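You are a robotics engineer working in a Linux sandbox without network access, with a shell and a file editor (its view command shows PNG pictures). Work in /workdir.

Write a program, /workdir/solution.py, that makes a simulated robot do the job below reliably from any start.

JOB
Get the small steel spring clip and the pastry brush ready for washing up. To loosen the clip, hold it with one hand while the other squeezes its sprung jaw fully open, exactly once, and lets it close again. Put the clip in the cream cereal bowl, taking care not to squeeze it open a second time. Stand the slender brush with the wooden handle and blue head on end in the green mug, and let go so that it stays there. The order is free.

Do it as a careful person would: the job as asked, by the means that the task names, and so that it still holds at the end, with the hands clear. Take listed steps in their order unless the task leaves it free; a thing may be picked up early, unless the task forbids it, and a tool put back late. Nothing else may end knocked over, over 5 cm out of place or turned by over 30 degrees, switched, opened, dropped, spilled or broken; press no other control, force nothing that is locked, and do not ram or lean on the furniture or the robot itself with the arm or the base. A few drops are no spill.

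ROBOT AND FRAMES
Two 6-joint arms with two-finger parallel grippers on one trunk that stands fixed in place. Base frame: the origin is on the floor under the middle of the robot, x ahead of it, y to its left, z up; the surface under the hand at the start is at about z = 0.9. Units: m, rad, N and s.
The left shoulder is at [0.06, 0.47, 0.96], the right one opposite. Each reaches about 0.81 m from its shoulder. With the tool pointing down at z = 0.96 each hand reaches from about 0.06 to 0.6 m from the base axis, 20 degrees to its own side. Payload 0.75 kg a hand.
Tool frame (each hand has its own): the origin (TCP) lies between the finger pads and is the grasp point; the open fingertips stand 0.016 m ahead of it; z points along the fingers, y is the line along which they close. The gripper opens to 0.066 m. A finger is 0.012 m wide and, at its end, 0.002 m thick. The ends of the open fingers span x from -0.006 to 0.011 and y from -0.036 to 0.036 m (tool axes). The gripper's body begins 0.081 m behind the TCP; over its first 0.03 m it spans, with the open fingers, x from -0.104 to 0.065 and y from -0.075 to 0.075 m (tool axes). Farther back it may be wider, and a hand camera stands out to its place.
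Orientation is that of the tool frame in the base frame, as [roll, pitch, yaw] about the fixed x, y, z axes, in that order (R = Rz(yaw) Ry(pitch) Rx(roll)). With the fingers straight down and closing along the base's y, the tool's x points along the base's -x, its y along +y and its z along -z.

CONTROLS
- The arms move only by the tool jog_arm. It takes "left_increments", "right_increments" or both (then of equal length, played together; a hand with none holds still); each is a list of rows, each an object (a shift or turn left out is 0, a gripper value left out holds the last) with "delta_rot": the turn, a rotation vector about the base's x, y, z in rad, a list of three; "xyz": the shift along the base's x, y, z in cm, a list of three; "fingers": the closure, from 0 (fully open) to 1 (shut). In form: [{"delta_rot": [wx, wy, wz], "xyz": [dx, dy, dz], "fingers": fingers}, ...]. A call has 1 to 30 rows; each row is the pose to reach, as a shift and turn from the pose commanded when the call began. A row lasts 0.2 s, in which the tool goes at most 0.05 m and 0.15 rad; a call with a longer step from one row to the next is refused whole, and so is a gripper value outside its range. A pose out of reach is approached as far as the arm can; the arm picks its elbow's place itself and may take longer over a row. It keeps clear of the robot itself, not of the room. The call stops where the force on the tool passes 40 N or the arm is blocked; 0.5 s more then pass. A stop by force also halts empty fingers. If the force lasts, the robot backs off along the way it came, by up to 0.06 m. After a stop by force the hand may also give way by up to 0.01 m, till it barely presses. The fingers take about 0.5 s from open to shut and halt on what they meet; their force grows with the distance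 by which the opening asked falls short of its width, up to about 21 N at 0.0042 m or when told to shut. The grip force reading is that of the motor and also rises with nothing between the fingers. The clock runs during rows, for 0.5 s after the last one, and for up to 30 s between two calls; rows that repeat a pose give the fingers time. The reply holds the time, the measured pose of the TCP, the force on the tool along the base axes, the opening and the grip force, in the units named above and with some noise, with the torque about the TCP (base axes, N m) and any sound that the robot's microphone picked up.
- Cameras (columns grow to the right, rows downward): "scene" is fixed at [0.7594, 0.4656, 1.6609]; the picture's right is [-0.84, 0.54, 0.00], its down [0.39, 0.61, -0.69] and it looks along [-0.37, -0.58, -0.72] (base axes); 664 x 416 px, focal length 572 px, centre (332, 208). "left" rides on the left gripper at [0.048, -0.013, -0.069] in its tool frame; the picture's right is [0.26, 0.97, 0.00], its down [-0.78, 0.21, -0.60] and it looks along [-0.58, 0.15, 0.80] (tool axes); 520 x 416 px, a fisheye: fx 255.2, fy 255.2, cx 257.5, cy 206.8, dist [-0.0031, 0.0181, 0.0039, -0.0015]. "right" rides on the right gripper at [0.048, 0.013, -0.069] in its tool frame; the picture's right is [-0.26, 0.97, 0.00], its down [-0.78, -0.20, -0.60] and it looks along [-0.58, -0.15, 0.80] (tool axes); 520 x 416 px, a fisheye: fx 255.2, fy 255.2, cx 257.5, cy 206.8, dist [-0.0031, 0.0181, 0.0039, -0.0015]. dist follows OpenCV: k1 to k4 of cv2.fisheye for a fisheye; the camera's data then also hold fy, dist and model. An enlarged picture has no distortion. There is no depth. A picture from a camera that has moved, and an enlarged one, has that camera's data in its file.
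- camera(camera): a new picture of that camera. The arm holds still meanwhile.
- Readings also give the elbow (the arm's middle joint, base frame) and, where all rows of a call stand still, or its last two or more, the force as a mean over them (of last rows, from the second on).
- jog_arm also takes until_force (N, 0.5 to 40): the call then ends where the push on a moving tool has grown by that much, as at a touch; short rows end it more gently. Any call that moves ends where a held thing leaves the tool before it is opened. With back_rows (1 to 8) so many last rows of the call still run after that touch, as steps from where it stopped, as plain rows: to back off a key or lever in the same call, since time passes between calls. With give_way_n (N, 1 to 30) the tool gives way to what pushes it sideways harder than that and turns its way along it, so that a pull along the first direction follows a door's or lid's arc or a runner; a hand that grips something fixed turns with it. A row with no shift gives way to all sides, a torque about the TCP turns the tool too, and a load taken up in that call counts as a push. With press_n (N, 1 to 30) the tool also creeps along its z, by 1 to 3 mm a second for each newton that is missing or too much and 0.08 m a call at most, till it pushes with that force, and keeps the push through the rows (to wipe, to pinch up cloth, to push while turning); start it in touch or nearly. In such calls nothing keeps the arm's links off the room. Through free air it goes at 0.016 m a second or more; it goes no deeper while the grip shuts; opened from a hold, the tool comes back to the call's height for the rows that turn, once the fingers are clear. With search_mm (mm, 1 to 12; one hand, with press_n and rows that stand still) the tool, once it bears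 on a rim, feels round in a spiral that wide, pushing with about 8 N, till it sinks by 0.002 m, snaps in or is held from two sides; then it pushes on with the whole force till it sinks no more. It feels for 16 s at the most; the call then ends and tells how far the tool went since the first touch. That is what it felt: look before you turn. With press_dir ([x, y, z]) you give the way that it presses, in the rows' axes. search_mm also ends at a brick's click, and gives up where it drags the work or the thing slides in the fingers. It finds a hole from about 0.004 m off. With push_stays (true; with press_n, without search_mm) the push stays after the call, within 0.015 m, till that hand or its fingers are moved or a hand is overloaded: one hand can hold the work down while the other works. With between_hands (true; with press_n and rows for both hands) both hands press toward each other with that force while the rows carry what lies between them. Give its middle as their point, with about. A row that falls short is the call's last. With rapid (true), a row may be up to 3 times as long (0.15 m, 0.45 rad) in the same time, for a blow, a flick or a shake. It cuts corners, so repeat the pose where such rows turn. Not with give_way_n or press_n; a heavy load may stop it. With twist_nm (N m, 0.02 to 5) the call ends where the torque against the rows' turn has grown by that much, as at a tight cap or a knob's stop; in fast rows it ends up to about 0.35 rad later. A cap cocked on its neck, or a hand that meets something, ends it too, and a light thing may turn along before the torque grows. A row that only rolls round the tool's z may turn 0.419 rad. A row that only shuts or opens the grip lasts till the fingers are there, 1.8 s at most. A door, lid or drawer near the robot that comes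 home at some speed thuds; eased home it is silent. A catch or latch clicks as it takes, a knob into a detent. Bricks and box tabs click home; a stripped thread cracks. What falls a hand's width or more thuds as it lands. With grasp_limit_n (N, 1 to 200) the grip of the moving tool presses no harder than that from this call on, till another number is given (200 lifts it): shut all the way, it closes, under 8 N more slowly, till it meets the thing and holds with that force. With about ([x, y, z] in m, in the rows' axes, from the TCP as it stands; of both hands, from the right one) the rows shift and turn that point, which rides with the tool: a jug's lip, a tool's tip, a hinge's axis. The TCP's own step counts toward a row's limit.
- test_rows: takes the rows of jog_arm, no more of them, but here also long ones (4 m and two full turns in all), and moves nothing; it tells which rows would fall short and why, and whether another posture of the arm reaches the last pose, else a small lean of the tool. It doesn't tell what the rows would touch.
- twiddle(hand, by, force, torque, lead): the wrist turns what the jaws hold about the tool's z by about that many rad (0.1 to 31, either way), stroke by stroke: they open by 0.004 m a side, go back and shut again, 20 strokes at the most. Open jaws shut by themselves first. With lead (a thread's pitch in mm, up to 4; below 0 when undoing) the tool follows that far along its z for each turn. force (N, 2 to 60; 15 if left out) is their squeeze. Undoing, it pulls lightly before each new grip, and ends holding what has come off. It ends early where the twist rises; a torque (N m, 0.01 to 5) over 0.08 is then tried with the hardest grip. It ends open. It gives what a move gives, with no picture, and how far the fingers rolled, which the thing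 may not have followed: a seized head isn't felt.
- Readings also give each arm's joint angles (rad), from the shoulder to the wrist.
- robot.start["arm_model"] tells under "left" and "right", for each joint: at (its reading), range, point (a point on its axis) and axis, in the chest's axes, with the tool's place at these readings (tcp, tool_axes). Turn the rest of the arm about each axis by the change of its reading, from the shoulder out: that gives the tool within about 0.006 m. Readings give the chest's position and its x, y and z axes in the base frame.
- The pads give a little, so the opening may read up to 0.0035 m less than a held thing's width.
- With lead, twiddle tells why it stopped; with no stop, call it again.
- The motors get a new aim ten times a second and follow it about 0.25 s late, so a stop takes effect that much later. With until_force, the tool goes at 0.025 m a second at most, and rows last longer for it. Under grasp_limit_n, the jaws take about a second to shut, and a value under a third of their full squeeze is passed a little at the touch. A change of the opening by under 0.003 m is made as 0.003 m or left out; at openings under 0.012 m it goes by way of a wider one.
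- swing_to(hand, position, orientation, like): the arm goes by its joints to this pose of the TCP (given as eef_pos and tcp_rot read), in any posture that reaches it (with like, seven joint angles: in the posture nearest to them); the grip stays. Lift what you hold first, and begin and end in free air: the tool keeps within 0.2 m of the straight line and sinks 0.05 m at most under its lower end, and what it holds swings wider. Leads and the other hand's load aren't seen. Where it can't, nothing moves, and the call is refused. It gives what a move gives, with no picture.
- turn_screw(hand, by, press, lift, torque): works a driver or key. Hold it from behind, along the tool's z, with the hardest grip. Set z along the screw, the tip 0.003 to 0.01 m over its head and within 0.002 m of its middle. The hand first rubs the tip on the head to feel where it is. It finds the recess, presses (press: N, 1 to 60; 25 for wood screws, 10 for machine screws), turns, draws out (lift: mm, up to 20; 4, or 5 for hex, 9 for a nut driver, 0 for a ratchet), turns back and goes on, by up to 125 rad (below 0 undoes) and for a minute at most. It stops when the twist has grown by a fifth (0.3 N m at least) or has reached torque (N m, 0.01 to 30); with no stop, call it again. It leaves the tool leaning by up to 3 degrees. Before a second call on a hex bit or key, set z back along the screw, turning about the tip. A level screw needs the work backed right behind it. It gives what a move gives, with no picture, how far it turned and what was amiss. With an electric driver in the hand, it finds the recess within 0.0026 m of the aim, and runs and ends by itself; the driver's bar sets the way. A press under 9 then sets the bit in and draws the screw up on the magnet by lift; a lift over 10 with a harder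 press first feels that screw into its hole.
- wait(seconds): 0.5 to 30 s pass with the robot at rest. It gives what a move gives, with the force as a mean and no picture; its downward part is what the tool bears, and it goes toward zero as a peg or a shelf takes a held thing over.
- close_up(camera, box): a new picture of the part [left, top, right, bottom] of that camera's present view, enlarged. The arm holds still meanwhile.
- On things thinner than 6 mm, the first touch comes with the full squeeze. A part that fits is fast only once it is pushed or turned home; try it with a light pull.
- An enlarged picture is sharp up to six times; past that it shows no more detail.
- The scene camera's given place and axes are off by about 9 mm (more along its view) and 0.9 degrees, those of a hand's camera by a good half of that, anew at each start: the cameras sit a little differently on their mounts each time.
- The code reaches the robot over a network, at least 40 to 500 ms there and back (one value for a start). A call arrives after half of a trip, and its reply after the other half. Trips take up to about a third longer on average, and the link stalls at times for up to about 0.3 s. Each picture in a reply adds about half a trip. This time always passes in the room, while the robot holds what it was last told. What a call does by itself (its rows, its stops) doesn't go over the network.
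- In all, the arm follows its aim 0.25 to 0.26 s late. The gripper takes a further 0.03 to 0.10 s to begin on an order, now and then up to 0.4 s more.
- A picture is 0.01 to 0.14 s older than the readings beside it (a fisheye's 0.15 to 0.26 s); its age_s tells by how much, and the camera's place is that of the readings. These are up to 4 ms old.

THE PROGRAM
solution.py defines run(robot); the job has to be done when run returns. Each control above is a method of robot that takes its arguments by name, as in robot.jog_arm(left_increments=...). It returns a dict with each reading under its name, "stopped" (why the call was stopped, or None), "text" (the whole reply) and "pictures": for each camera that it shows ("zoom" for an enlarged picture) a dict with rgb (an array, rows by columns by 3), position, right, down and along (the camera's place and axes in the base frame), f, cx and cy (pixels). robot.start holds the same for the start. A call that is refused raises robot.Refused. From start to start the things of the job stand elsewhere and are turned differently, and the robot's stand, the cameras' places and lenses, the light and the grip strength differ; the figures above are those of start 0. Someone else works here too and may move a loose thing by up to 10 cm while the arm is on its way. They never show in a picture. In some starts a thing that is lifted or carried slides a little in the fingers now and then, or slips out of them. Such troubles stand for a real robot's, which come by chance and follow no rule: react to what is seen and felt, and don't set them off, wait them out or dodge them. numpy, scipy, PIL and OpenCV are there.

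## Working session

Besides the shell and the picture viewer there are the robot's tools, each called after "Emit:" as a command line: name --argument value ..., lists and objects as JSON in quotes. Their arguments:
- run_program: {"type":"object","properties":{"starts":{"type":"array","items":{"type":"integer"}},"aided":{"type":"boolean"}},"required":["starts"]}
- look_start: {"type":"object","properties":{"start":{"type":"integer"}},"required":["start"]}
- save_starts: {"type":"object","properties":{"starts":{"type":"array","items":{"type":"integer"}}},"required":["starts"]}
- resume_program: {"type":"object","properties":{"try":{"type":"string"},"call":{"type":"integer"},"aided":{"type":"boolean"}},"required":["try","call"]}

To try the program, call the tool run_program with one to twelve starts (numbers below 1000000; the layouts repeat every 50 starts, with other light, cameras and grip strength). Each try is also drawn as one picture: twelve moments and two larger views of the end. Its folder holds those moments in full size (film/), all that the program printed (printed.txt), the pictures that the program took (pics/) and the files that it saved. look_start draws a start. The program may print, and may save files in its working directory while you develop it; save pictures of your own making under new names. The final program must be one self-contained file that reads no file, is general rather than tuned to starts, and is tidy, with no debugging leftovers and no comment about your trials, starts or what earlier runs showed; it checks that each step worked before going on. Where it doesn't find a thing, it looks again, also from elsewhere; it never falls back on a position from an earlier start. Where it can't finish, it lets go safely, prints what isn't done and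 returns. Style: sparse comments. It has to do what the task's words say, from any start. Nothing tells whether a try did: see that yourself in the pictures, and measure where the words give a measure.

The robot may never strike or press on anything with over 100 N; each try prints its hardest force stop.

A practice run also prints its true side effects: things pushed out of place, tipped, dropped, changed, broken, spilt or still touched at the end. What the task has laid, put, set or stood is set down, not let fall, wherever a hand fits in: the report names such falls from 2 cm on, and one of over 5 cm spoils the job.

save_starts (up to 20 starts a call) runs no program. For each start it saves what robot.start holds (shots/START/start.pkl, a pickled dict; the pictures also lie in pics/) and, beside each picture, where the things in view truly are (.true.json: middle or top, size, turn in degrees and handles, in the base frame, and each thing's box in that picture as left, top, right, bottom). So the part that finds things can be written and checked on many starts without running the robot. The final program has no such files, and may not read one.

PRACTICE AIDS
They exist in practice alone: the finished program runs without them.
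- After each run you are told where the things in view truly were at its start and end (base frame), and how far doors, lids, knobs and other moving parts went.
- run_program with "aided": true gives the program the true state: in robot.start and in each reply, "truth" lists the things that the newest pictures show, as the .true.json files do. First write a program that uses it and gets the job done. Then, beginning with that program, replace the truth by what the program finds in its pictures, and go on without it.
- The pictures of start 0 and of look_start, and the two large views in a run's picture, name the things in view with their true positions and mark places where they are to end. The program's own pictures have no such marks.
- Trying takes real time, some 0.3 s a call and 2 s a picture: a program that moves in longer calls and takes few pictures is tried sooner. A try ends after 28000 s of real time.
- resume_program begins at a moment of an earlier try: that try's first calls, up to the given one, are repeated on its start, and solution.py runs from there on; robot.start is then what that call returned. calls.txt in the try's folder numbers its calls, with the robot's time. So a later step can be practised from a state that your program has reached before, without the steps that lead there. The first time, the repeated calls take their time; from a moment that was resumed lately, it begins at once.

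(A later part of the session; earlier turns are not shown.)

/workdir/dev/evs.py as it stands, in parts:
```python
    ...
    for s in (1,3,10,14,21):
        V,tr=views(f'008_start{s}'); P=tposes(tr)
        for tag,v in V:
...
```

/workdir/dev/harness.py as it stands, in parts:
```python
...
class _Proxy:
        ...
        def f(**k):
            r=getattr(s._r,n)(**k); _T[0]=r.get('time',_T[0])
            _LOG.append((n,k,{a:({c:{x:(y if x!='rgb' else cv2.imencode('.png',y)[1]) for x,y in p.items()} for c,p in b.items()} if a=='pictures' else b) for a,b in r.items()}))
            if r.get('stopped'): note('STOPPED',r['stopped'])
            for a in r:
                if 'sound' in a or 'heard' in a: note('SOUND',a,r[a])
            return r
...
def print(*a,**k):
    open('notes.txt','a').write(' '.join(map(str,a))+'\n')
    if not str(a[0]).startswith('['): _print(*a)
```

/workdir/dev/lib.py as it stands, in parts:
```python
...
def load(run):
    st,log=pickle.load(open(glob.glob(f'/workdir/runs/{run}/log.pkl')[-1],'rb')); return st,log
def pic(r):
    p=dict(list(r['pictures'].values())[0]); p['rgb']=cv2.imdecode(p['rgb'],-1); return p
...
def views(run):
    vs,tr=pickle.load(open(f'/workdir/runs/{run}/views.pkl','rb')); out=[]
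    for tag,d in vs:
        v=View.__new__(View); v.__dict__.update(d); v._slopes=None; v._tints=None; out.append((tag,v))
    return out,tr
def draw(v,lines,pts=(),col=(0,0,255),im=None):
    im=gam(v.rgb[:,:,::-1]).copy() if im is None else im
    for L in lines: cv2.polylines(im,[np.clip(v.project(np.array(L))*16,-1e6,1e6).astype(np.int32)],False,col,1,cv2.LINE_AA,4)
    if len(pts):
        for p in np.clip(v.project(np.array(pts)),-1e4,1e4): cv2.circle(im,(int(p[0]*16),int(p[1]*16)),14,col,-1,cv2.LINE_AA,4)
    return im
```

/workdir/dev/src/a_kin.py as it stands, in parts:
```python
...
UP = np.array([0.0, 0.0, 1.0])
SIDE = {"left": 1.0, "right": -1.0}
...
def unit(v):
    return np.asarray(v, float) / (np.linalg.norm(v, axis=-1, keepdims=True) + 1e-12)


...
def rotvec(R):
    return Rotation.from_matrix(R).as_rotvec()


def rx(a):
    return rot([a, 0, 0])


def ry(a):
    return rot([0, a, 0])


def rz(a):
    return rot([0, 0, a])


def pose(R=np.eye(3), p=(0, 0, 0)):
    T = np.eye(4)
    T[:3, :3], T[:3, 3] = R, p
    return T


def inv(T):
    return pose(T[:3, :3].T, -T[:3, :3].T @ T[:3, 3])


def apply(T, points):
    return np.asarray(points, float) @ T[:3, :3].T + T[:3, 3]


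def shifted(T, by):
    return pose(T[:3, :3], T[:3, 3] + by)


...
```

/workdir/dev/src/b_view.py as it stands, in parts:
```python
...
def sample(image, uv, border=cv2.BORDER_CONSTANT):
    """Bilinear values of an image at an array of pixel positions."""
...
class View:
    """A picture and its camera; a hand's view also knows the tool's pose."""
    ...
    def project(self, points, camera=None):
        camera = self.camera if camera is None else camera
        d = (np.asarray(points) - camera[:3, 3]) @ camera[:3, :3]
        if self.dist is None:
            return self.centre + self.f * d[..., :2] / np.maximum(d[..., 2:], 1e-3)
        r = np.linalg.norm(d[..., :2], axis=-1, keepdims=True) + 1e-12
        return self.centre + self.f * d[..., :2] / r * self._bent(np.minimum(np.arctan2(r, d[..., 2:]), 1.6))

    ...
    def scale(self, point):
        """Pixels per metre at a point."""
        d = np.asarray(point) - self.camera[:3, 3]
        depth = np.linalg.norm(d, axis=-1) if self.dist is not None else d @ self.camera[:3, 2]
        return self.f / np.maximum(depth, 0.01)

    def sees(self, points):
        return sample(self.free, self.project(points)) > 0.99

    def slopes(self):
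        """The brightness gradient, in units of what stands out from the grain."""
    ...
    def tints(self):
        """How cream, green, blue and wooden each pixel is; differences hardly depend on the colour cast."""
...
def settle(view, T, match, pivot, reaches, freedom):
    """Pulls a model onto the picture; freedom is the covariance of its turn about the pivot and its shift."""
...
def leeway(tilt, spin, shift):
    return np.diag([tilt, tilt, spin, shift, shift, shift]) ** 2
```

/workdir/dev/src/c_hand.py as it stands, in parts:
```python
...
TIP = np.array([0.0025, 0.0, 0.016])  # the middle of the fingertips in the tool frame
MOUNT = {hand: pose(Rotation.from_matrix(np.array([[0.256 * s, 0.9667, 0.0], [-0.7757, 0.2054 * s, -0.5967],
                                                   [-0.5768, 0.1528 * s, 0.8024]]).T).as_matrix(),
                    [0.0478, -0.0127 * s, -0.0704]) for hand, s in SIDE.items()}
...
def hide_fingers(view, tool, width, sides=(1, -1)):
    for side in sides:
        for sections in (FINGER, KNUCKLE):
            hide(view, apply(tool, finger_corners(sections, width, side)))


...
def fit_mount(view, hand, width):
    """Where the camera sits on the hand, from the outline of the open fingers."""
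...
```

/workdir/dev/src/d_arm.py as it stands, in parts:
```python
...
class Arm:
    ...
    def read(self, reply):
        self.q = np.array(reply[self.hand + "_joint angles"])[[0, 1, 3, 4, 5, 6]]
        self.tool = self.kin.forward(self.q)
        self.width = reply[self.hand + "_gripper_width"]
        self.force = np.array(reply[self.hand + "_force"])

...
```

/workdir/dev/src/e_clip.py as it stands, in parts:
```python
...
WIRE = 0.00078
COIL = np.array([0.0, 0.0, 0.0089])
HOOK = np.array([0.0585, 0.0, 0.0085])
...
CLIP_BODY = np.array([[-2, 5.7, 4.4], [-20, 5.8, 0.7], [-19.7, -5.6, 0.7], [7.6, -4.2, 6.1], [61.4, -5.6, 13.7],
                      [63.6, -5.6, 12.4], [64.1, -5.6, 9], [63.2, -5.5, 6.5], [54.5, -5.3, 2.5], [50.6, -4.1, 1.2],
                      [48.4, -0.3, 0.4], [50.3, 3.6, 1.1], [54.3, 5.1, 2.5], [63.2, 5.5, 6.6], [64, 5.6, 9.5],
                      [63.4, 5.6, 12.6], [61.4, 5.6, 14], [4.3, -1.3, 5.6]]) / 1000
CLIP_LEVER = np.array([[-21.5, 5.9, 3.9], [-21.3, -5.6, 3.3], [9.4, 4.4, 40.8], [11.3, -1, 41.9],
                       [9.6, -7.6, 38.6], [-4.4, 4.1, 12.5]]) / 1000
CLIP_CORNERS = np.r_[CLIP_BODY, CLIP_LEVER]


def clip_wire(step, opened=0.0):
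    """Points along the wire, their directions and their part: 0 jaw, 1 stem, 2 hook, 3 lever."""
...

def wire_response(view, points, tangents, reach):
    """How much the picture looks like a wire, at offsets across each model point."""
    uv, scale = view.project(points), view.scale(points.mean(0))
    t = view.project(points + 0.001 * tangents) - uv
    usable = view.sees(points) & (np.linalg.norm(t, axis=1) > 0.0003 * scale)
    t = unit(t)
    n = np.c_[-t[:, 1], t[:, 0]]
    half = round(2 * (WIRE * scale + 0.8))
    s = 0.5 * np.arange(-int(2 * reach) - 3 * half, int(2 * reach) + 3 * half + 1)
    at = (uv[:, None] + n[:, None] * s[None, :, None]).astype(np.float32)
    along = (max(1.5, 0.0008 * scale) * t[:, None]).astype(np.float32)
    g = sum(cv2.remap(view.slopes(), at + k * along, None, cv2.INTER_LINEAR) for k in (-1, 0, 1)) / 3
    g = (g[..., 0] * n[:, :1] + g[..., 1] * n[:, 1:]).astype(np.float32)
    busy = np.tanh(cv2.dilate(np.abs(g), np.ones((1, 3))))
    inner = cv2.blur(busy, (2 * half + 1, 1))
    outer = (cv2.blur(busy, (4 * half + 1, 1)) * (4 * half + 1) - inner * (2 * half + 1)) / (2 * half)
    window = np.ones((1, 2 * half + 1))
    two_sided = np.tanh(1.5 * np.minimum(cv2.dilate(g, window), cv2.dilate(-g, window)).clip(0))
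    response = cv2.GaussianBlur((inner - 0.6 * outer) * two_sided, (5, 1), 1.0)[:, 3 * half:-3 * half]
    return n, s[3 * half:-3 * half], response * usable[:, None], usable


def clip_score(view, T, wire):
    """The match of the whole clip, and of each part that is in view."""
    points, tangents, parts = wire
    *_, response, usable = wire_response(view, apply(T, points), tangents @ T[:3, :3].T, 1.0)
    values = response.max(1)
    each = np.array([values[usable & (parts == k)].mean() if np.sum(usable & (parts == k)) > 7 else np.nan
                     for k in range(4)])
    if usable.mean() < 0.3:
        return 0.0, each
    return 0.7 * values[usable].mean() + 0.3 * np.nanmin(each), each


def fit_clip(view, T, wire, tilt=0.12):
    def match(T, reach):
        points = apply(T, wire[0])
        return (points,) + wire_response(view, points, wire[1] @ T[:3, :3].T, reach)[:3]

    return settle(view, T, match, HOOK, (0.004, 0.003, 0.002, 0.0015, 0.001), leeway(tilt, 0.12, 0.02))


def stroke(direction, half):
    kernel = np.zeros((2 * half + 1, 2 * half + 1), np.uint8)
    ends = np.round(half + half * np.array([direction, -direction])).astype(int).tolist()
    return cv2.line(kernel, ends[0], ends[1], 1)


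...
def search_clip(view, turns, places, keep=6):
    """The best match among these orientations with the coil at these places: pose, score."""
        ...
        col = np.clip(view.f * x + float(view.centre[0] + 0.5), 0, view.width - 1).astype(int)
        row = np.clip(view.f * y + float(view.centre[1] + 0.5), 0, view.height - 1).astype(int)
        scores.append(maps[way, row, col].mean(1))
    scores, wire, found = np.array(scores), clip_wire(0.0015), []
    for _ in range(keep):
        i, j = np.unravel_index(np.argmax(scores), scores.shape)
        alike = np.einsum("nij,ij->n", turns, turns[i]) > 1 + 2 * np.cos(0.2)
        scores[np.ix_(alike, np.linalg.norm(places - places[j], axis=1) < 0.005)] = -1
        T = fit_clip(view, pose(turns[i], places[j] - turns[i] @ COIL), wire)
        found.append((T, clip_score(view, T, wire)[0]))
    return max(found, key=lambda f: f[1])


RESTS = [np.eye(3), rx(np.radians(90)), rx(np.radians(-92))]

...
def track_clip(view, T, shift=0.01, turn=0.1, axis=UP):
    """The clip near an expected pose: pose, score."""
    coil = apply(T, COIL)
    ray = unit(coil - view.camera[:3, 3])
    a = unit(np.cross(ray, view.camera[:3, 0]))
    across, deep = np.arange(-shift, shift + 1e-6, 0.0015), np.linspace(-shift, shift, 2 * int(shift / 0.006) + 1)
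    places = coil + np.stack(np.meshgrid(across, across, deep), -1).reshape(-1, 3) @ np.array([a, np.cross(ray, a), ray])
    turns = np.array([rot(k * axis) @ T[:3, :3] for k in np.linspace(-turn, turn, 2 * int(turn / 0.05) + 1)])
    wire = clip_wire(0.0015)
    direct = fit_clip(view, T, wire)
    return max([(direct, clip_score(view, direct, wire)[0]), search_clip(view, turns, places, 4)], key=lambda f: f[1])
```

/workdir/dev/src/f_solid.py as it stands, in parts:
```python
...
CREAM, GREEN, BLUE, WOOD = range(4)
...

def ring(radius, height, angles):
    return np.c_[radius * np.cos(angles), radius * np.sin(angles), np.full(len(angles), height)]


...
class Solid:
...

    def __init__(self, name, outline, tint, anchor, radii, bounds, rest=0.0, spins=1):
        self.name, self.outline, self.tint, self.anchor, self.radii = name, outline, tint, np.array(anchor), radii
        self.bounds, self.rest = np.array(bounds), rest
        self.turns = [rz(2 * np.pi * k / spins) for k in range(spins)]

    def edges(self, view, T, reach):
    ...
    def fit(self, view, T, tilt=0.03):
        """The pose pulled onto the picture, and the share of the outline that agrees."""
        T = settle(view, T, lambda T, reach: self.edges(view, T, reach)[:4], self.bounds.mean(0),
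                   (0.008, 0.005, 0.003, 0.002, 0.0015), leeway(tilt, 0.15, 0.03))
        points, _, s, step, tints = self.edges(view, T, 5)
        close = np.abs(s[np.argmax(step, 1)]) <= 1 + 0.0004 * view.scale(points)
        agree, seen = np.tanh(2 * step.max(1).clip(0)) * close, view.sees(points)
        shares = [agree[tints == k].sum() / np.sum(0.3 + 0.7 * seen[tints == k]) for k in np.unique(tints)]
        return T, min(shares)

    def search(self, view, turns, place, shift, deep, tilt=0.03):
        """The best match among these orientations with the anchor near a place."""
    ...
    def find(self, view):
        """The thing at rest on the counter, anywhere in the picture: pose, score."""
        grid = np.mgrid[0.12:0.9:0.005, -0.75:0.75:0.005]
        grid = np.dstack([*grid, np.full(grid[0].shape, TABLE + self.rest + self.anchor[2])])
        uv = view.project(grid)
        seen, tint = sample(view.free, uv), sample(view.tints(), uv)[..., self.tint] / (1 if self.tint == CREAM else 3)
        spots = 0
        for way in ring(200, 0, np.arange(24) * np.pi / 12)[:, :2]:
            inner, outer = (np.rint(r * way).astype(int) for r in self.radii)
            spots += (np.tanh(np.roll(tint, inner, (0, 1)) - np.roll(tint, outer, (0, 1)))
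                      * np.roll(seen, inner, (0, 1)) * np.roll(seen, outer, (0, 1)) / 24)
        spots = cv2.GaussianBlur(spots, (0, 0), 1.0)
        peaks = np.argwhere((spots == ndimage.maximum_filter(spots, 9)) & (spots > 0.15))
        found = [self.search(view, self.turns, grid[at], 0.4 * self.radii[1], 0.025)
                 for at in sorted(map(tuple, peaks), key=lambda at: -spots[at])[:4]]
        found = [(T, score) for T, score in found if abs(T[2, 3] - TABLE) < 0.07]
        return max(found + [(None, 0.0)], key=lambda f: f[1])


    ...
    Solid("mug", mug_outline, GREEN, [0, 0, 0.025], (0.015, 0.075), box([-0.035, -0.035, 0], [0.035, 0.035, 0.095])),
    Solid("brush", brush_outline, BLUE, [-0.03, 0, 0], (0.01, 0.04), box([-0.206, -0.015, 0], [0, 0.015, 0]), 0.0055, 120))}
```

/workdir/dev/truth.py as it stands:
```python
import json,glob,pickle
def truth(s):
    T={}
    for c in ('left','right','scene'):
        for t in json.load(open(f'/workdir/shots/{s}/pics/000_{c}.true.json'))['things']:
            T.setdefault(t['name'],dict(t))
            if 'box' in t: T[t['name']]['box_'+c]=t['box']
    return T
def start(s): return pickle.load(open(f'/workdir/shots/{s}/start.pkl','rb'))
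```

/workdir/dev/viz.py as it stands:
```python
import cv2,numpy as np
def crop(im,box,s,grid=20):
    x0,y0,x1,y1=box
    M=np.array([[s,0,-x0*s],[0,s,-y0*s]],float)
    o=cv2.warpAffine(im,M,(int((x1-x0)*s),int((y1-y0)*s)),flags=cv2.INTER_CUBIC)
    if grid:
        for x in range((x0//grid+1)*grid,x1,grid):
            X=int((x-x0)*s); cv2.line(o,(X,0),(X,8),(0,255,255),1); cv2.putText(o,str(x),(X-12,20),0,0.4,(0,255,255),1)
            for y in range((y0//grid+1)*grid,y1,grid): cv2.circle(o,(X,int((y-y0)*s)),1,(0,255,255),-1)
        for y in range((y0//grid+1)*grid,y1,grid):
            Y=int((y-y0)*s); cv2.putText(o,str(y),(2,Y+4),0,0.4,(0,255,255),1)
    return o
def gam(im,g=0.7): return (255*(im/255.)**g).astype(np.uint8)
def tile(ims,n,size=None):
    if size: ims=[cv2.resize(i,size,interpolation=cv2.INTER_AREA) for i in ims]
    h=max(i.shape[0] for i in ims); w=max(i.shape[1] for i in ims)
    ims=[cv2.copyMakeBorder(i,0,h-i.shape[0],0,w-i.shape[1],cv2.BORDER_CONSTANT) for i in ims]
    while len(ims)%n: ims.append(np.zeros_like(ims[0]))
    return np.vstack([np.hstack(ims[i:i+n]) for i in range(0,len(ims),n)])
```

View /workdir/dev/v.png

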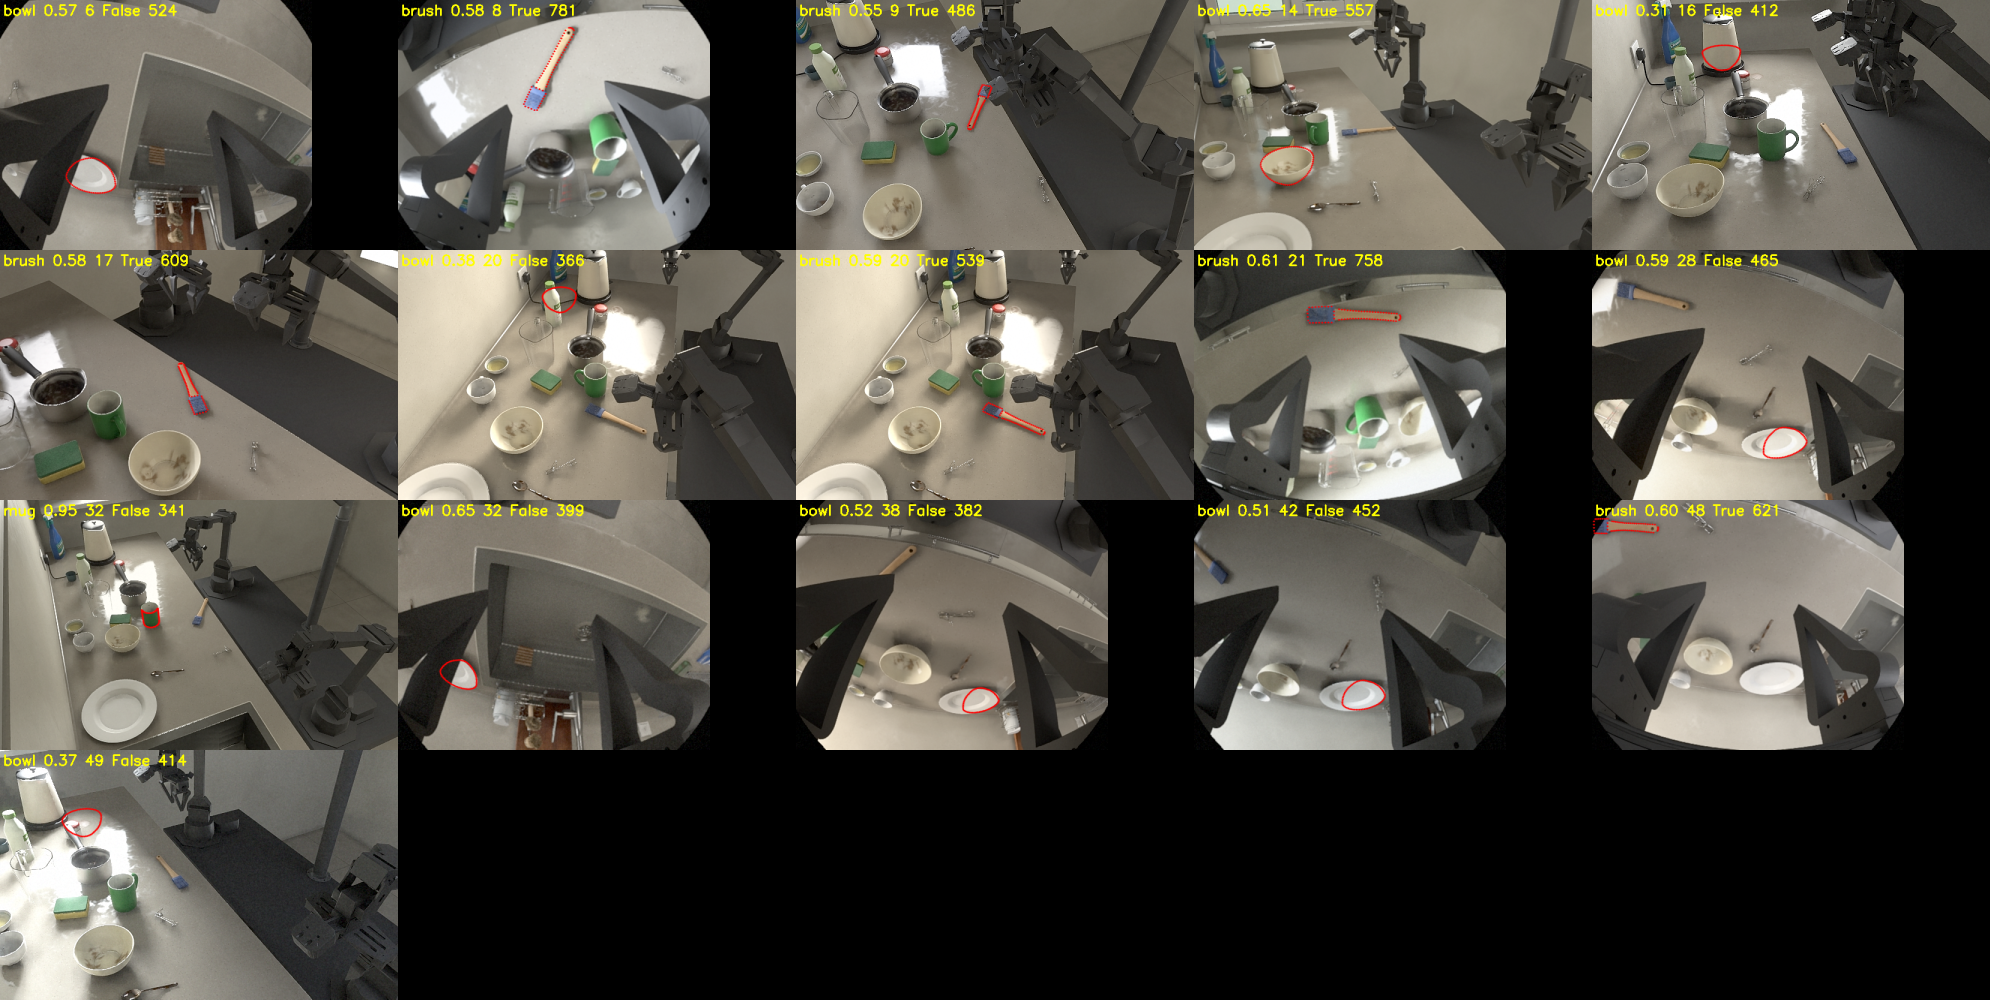

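```bash
cd /workdir/dev; export OMP_NUM_THREADS=1 OPENBLAS_NUM_THREADS=1; cat > t.py <<'E'
from evs import *
for name in ('brush','mug','bowl'):
  so=SOLIDS[name]; R=[]; Pn=[]
  for s in (1,3,10,14,21):
    V,tr=views(f'008_start{s}')
    for tag,v in V:
        if name in tag:
            T,sc=so.find(v)
            if sc<0.65: continue
            T,sc=so.fit(v,T,0.05); T,sc=so.fit(v,T,0.05)
            p,n,ss,step,t=so.edges(v,T,6); off=ss[np.argmax(step,1)]/v.scale(p)*1e3; off[step.max(1)<0.3]=np.nan; R.append(off); Pn.append(1e3*apply(inv(T),p))
  if name=='brush':
    for p,m,sd in zip(np.mean(np.abs(Pn),0),np.nanmedian(R,0),np.nanstd(R,0)): print('%.0f:%.1f(%.1f)'%(p[0],m,sd),end=' ')
  else:
    R=np.concatenate(R); Pn=np.concatenate(Pn); print()
    for a,b in ((0,2),(2,6),(6,12),(12,20),(20,30),(30,45),(45,60),(60,75),(75,93),(94,99)):
        k=(Pn[:,2]>=a-1e-6)&(Pn[:,2]<b)
        if k.sum(): print(name,a,b,k.sum(),'%.2f'%np.nanmean(R[k]))
E
python t.py
```

```text
196:0.3(0.8) 190:0.4(0.3) 184:0.3(0.3) 178:0.3(0.3) 172:0.0(0.3) 166:0.2(0.3) 160:0.0(0.3) 154:0.3(0.3) 148:0.3(0.2) 142:0.3(0.2) 136:0.3(0.2) 130:0.3(0.2) 124:0.3(0.3) 118:0.5(0.3) 112:0.5(0.3) 106:0.3(0.2) 100:0.3(0.3) 94:0.3(0.3) 88:0.3(0.4) 82:0.3(0.3) 76:0.3(0.3) 70:0.3(0.4) 54:0.2(0.4) 47:0.0(0.4) 40:-0.4(0.2) 33:-0.2(0.2) 26:0.0(0.2) 19:0.2(0.2) 12:0.4(0.2) 5:0.3(0.2) 196:0.4(0.6) 190:0.3(0.6) 184:0.3(0.3) 178:0.3(0.2) 172:0.3(0.2) 166:0.0(0.2) 160:0.3(0.2) 154:0.3(0.2) 148:0.3(0.2) 142:0.3(0.2) 136:0.3(0.2) 130:0.3(0.3) 124:0.3(0.2) 118:0.3(0.2) 112:0.3(0.3) 106:0.3(0.3) 100:0.3(0.3) 94:0.3(0.3) 88:0.3(0.3) 82:0.5(0.4) 76:0.5(0.4) 70:0.3(0.4) 54:-0.2(0.4) 47:0.0(0.4) 40:-0.3(0.4) 33:-0.3(0.3) 26:0.0(0.3) 19:0.3(0.2) 12:0.3(0.2) 5:0.3(0.3) 1:0.0(0.5) 1:-0.6(0.6) 1:-0.3(0.5) 1:-0.3(0.6) 59:0.3(0.6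) 59:-0.3(0.3) 59:0.3(0.4) 204:0.0(1.3) 206:-0.3(0.4) 206:0.0(0.2) 206:0.0(0.7) 204:-0.3(0.9) 
mug 0 2 10 -0.05
mug 2 6 184 0.05
mug 6 12 91 -0.36
mug 12 20 28 -0.50
mug 20 30 37 -0.44
mug 30 45 54 -0.24
mug 45 60 56 -0.06
mug 60 75 53 0.19
mug 75 93 63 0.31
mug 94 99 330 -0.13

bowl 0 2 4 1.67
bowl 2 6 2 1.67
bowl 6 12 2 -0.00
bowl 12 20 4 0.29
bowl 20 30 68 -0.12
bowl 30 45 114 0.00
bowl 45 60 145 0.08
bowl 60 75 599 -0.03
```

```bash
cd /workdir/dev; export OMP_NUM_THREADS=1 OPENBLAS_NUM_THREADS=1; python - <<'E'
s=open('src/f_solid.py').read()
a=s.index('MUG = '); b=s.index('\n\ndef ring')
s=s[:a]+'''MUG = np.array([[34, 0], [37.5, 3], [38.1, 8], [39.2, 94]]) / 1000
BRUSH = np.array([[-197, 8.8, 3.7], [-160, 8.2, 3.7], [-120, 8.3, 3.7], [-90, 9.8, 3.7], [-61, 12.9, 3.7],
                  [-60, 17.3, 5.5], [0, 17.8, 4.5]]) / 1000  # place, half width, half thickness
'''+s[b:]
s=s.replace("<= 1 + 0.0004","<= 1.3 + 0.0004").replace("return T, min(shares)","return T, 0.7 * min(shares) + 0.3 * max(shares)")
s=s.replace('''        found = [self.search(view, self.turns, grid[at], 0.4 * self.radii[1], 0.025)
                 for at in sorted(map(tuple, peaks), key=lambda at: -spots[at])[:4]]
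''','''        found = [self.search(view, self.headings(view, grid[at]), grid[at], 0.4 * self.radii[1], 0.025)
                 for at in sorted(map(tuple, peaks), key=lambda at: -spots[at])[:14 if self.tint == CREAM else 4]]
''')
s=s.replace("bounds, rest=0.0, spins=1):","bounds):").replace('''        self.bounds, self.rest = np.array(bounds), rest
        self.turns = [rz(2 * np.pi * k / spins) for k in range(spins)]
''','''        self.bounds = bounds

    def headings(self, view, place):
        """The orientations worth trying: for the brush, those that have wood behind the head."""
        if self.tint != BLUE:
            return [np.eye(3)]
        angles = np.radians(np.arange(0, 360, 3))
        along = place - np.linspace(0.04, 0.15, 12)[:, None, None] * ring(1, 0, angles)
        wood = sample(view.tints(), view.project(along), cv2.BORDER_REPLICATE)[..., WOOD].mean(0)
        return [rz(a) for a in angles[np.argsort(ndimage.uniform_filter1d(wood, 13, mode="wrap") - wood)[:10]]]
''').replace("TABLE + self.rest + self.anchor[2]","TABLE + self.anchor[2]").replace(", 0.0055, 120))}","))}")
open('src/f_solid.py','w').write(s)
E
cat > t.py <<'E'
from lib import *
from scipy.spatial import ConvexHull
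p,_,_=clip_wire(0.0005)
coil=np.array([COIL+[0.004*np.cos(a),-0.0045+0.009*a/(10*np.pi),0.004*np.sin(a)] for a in np.linspace(0,10*np.pi,250)])
print('com wire',1e3*np.r_[p,coil].mean(0),1e3*p.mean(0))
H=ConvexHull(np.r_[CLIP_CORNERS,coil])
for com in (np.r_[p,coil].mean(0),p.mean(0)):
  for sx,e in zip(H.simplices,H.equations):
    n=e[:3]; h=-(n@com+e[3]); f=com+h*n; tri=H.points[sx]
    w=np.linalg.lstsq(np.r_[tri.T,[[1,1,1]]],np.r_[f,1],rcond=None)[0]
    if w.min()>-0.02: print('down',n,'h',round(1e3*h,1),w,(1e3*tri).round().tolist())
  print()
E
python t.py; time python evall.py bowl mug brush 2>&1 | sed 's/np.float64//g'
```

```text
com wire [13.16 -0.61 11.31] [18.12 -0.85 12.22]
down [ 0.01 -1.   -0.06] h 5.4 [0.32 0.46 0.22] [[63.0, -6.0, 6.0], [-20.0, -6.0, 1.0], [10.0, -8.0, 39.0]]
down [-0.75 -0.13  0.65] h 21.3 [0.28 0.4  0.32] [[9.0, 4.0, 41.0], [-21.0, -6.0, 3.0], [10.0, -8.0, 39.0]]
down [ 0.49 -0.02  0.87] h 25.8 [0.1  0.19 0.71] [[61.0, 6.0, 14.0], [61.0, -6.0, 14.0], [11.0, -1.0, 42.0]]
down [-0.    1.    0.04] h 6.2 [0.38 0.1  0.52] [[61.0, 6.0, 14.0], [9.0, 4.0, 41.0], [-22.0, 6.0, 4.0]]
down [-0. -0. -1.] h 10.8 [0.48 0.21 0.3 ] [[48.0, -0.0, 0.0], [-20.0, 6.0, 1.0], [-20.0, -6.0, 1.0]]

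down [ 0.01 -1.   -0.06] h 5.2 [0.37 0.39 0.24] [[63.0, -6.0, 6.0], [-20.0, -6.0, 1.0], [10.0, -8.0, 39.0]]
down [-0.75 -0.13  0.65] h 24.4 [0.24 0.31 0.44] [[9.0, 4.0, 41.0], [-21.0, -6.0, 3.0], [10.0, -8.0, 39.0]]
down [ 0.49 -0.02  0.87] h 22.6 [0.11 0.24 0.64] [[61.0, 6.0, 14.0], [61.0, -6.0, 14.0], [11.0, -1.0, 42.0]]
down [-0.    1.    0.04] h 6.5 [0.44 0.11 0.45] [[61.0, 6.0, 14.0], [9.0, 4.0, 41.0], [-22.0, 6.0, 4.0]]
down [-0. -0. -1.] h 11.7 [0.56 0.16 0.29] [[48.0, -0.0, 0.0], [-20.0, 6.0, 1.0], [-20.0, -6.0, 1.0]]
down [ 0.01 -0.2  -0.98] h 11.8 [0.41 0.14 0.45] [[48.0, -0.0, 0.0], [51.0, -4.0, 1.0], [-20.0, -6.0, 1.0]]

bowl ('scene',) vis 41 found 40 any 48 false [((0.39), 418), ((0.41), 674)]
bowl ('left', 'right') vis 27 found 27 any 53 false [((0.54), 367), ((0.54), 492), ((0.55), 478), ((0.6), 505), ((0.64), 524), ((0.65), 399)]
mug ('scene',) vis 48 found 47 any 47 false [((0.96), 341)]
mug ('left', 'right') vis 33 found 33 any 34 false [((0.45), 409), ((0.46), 360), ((0.47), 355), ((0.47), 362), ((0.47), 390), ((0.48), 370)]
brush ('scene',) vis 50 found 49 any 49 false []
brush ('left', 'right') vis 51 found 51 any 72 false [((0.3), 340), ((0.3), 348), ((0.3), 422), ((0.33), 321), ((0.34), 324), ((0.36), 343)]
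6
real	4m17.151s
user	3m34.678s
sys	0m3.809s
```

```bash
cd /workdir/dev; export OMP_NUM_THREADS=1 OPENBLAS_NUM_THREADS=1; python - <<'E'
s=open('src/e_clip.py').read()
a=s.index('def wire_response'); b=s.index('def stroke')
s=s[:a]+'''def wire_response(view, points, tangents, reach):
    """How much the picture looks like a wire, at offsets across each model point."""
    uv, scale = view.project(points), view.scale(points.mean(0))
    nearness = view.scale(points)[:, None] / scale
    t = view.project(points + 0.001 * tangents) - uv
    usable = view.sees(points) & (np.linalg.norm(t / nearness, axis=1) > 0.0003 * scale)
    t = unit(t)
    n = np.c_[-t[:, 1], t[:, 0]]
    half = round(2 * (WIRE * scale + 0.8))
    s = 0.5 * np.arange(-int(2 * reach) - 3 * half, int(2 * reach) + 3 * half + 1)
    at = (uv[:, None] + (n * nearness)[:, None] * s[None, :, None]).astype(np.float32)
    along = (max(1.5, 0.0008 * scale) * t[:, None]).astype(np.float32)
    g = sum(cv2.remap(view.slopes(), at + k * along, None, cv2.INTER_LINEAR) for k in (-1, 0, 1)) / 3
    g = (g[..., 0] * n[:, :1] + g[..., 1] * n[:, 1:]).astype(np.float32)
    busy = np.tanh(cv2.dilate(np.abs(g), np.ones((1, 3))))
    inner = cv2.blur(busy, (2 * half + 1, 1))
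    outer = (cv2.blur(busy, (4 * half + 1, 1)) * (4 * half + 1) - inner * (2 * half + 1)) / (2 * half)
    window = np.ones((1, 2 * half + 1))
    two_sided = np.tanh(1.5 * np.minimum(cv2.dilate(g, window), cv2.dilate(-g, window)).clip(0))
    response = cv2.GaussianBlur((inner - 0.6 * outer) * two_sided, (5, 1), 1.0)[:, 3 * half:-3 * half]
    return n / nearness, s[3 * half:-3 * half], response * usable[:, None], usable


def coil_match(view, T):
    """How much busier the picture is on the coil than around it."""
    inside, around = (apply(T, COIL + k * COIL_TURNS) for k in (1.0, 2.0))
    if view.sees(inside).mean() < 0.7:
        return np.nan
    inside, around = (np.tanh(0.7 * np.linalg.norm(sample(view.slopes(), view.project(p)), axis=1))
                      for p in (inside, around))
    return inside.mean() - np.quantile(around, 0.3)


def clip_score(view, T, wire):
    """The match of the whole clip; its worst part in view counts extra."""
    points, tangents, parts = wire
    *_, response, usable = wire_response(view, apply(T, points), tangents @ T[:3, :3].T, 1.0)
    if usable.mean() < 0.25:
        return 0.0
    values, coil = response.max(1), coil_match(view, T)
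    each = [values[usable & (parts == k)].mean() for k in range(4) if np.sum(usable & (parts == k)) > 7]
    return 0.55 * values[usable].mean() + 0.3 * np.nanmin(each + [coil]) + 0.15 * np.nan_to_num(coil, nan=min(each))


def fit_clip(view, T, wire, tilt=0.08):
    def match(T, reach):
        points = apply(T, wire[0])
        return (points,) + wire_response(view, points, wire[1] @ T[:3, :3].T, reach)[:3]

    T = settle(view, T, match, HOOK, (0.003, 0.002, 0.002, 0.0015, 0.001), leeway(tilt, 0.12, 0.02))
    return T, clip_score(view, T, wire)


'''+s[b:]
s=s.replace('''CLIP_CORNERS = np.r_[CLIP_BODY, CLIP_LEVER]
''','''CLIP_CORNERS = np.r_[CLIP_BODY, CLIP_LEVER]
COIL_TURNS = 0.004 * np.array([[np.cos(16 * t), t, np.sin(16 * t)] for t in np.linspace(-1, 1, 150)])
''')
s=s.replace('''        T = fit_clip(view, pose(turns[i], places[j] - turns[i] @ COIL), wire)
        found.append((T, clip_score(view, T, wire)[0]))
    return max(found, key=lambda f: f[1])
''','''        found.append(fit_clip(view, pose(turns[i], places[j] - turns[i] @ COIL), wire))
    return polish_clip(view, best_of(found)[0], wire)


def best_of(found):
    return max(list(found) + [(None, 0.0)], key=lambda f: f[1])


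def polish_clip(view, T, wire):
    """Refits from other distances and pitches, which one picture tells apart least."""
    if T is None:
        return None, 0.0
    hook = apply(T, HOOK)
    ray = hook - view.camera[:3, 3]
    starts = [shifted(T @ pose(ry(pitch), HOOK - ry(pitch) @ HOOK), further * ray)
              for pitch in (-0.12, -0.06, 0, 0.06, 0.12) for further in (-0.04, 0, 0.04)]
    return best_of(fit_clip(view, start, wire) for start in starts)
''')
s=s.replace('''    wire = clip_wire(0.0015)
    direct = fit_clip(view, T, wire)
    return max([(direct, clip_score(view, direct, wire)[0]), search_clip(view, turns, places, 4)], key=lambda f: f[1])
''','''    return best_of([polish_clip(view, T, clip_wire(0.0015)), search_clip(view, turns, places, 4)])
''').replace("rx(np.radians(90)), rx(np.radians(-92))","rx(np.radians(86.6)), rx(np.radians(-92.3))")
open('src/e_clip.py','w').write(s)
E
cat >> lib.py <<'E'
def clipdraw(v,T,txt='',opened=0):
    im=draw(v,[] if T is None else [apply(T,CLIP_BODY),apply(T,(CLIP_LEVER-COIL)@ry(opened).T+COIL),apply(T,COIL+COIL_TURNS[:30])]); cv2.putText(im,txt,(5,25),0,0.8,(0,255,255),2); return im
E
cat > t.py <<'E'
from lib import *
st,log=load('007_start25'); M={h:fit_mount(View(st['pictures'][h]),h,0.0659)[0] for h in SIDE}
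def hv(i):
    h=log[i-1][1]['camera']; v=View(pic(log[i-1][2])); v.tool=v.camera@inv(MOUNT[h]); v.camera=v.tool@M[h]
    w=[r[h+'_gripper_width'] for n,k,r in log[:i] if h+'_gripper_width' in r][-1]; hide_fingers(v,v.tool,w); return v
j=truth(25)['clip jaw']; a=unit(j['axis']); C0=pose(np.c_[np.cross(a,UP),a,UP],[*j['pivot'][:2],0.9]); C=C0; ims=[]
for i in (9,15,18):
    v=hv(i); t0=time.time(); C,s=track_clip(v,C,0.015); print(i,s,1e3*(apply(C,HOOK)-apply(C0,HOOK)),np.degrees(rotvec((inv(C0)@C)[:3,:3])),coil_match(v,C),time.time()-t0); ims.append(clipdraw(v,C,'%.2f'%s))
Rg=ry(np.radians(20))@ry(np.pi); H0=inv(pose(Rg,HOOK-Rg@(TIP-[0,0,0.0055])))
for i in (25,31,90):
    v=hv(i); C,s=track_clip(v,v.tool@H0,0.012,0.3,v.tool[:3,1]); H=inv(v.tool)@C; print(i,s,1e3*apply(H,HOOK),np.degrees(rotvec((inv(H0)@H)[:3,:3])),coil_match(v,C)); ims.append(clipdraw(v,C,'%.2f'%s))
    if i==31: C1=C
for i in (37,45):
    v=hv(i); C,s=track_clip(v,C1,0.024,0.2,C1[:3,1]); print(i,s,1e3*(apply(C,HOOK)-apply(C1,HOOK)),np.degrees(rotvec((inv(C1)@C)[:3,:3])),coil_match(v,C)); ims.append(clipdraw(v,C,'%.2f'%s))
cv2.imwrite('v.png',tile(ims,4,(490,490)))
E
python t.py
```

```text
9 0.44842452 [-1.07 -6.89  5.9 ] [0.83 4.35 1.15] 0.43090653 3.7856216430664062
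15 0.45907936 [-2.76 -6.47  9.03] [2.93 1.66 0.95] 0.51650405 4.435083627700806
18 0.49663377 [-3.94 -6.64  7.45] [3.33 4.81 0.87] 0.5663912 4.338160037994385
25 0.50671715 [-0.48 -0.17 11.25] [-3.84 -4.99  0.85] 0.65392655
31 0.49152747 [-0.5  -0.23 11.22] [-4.7  -4.95  0.57] 0.66048425
90 0.5011938 [-1.44 -0.26 11.57] [ -4.01 -11.25  -2.2 ] 0.55283713
37 0.5583182 [ 0.52 -7.8  10.23] [ 2.17 -4.13 -3.74] 0.74946165
45 0.5496744 [ 0.83 -2.1   2.22] [-10.69  -3.21  -5.25] 0.7765002
```

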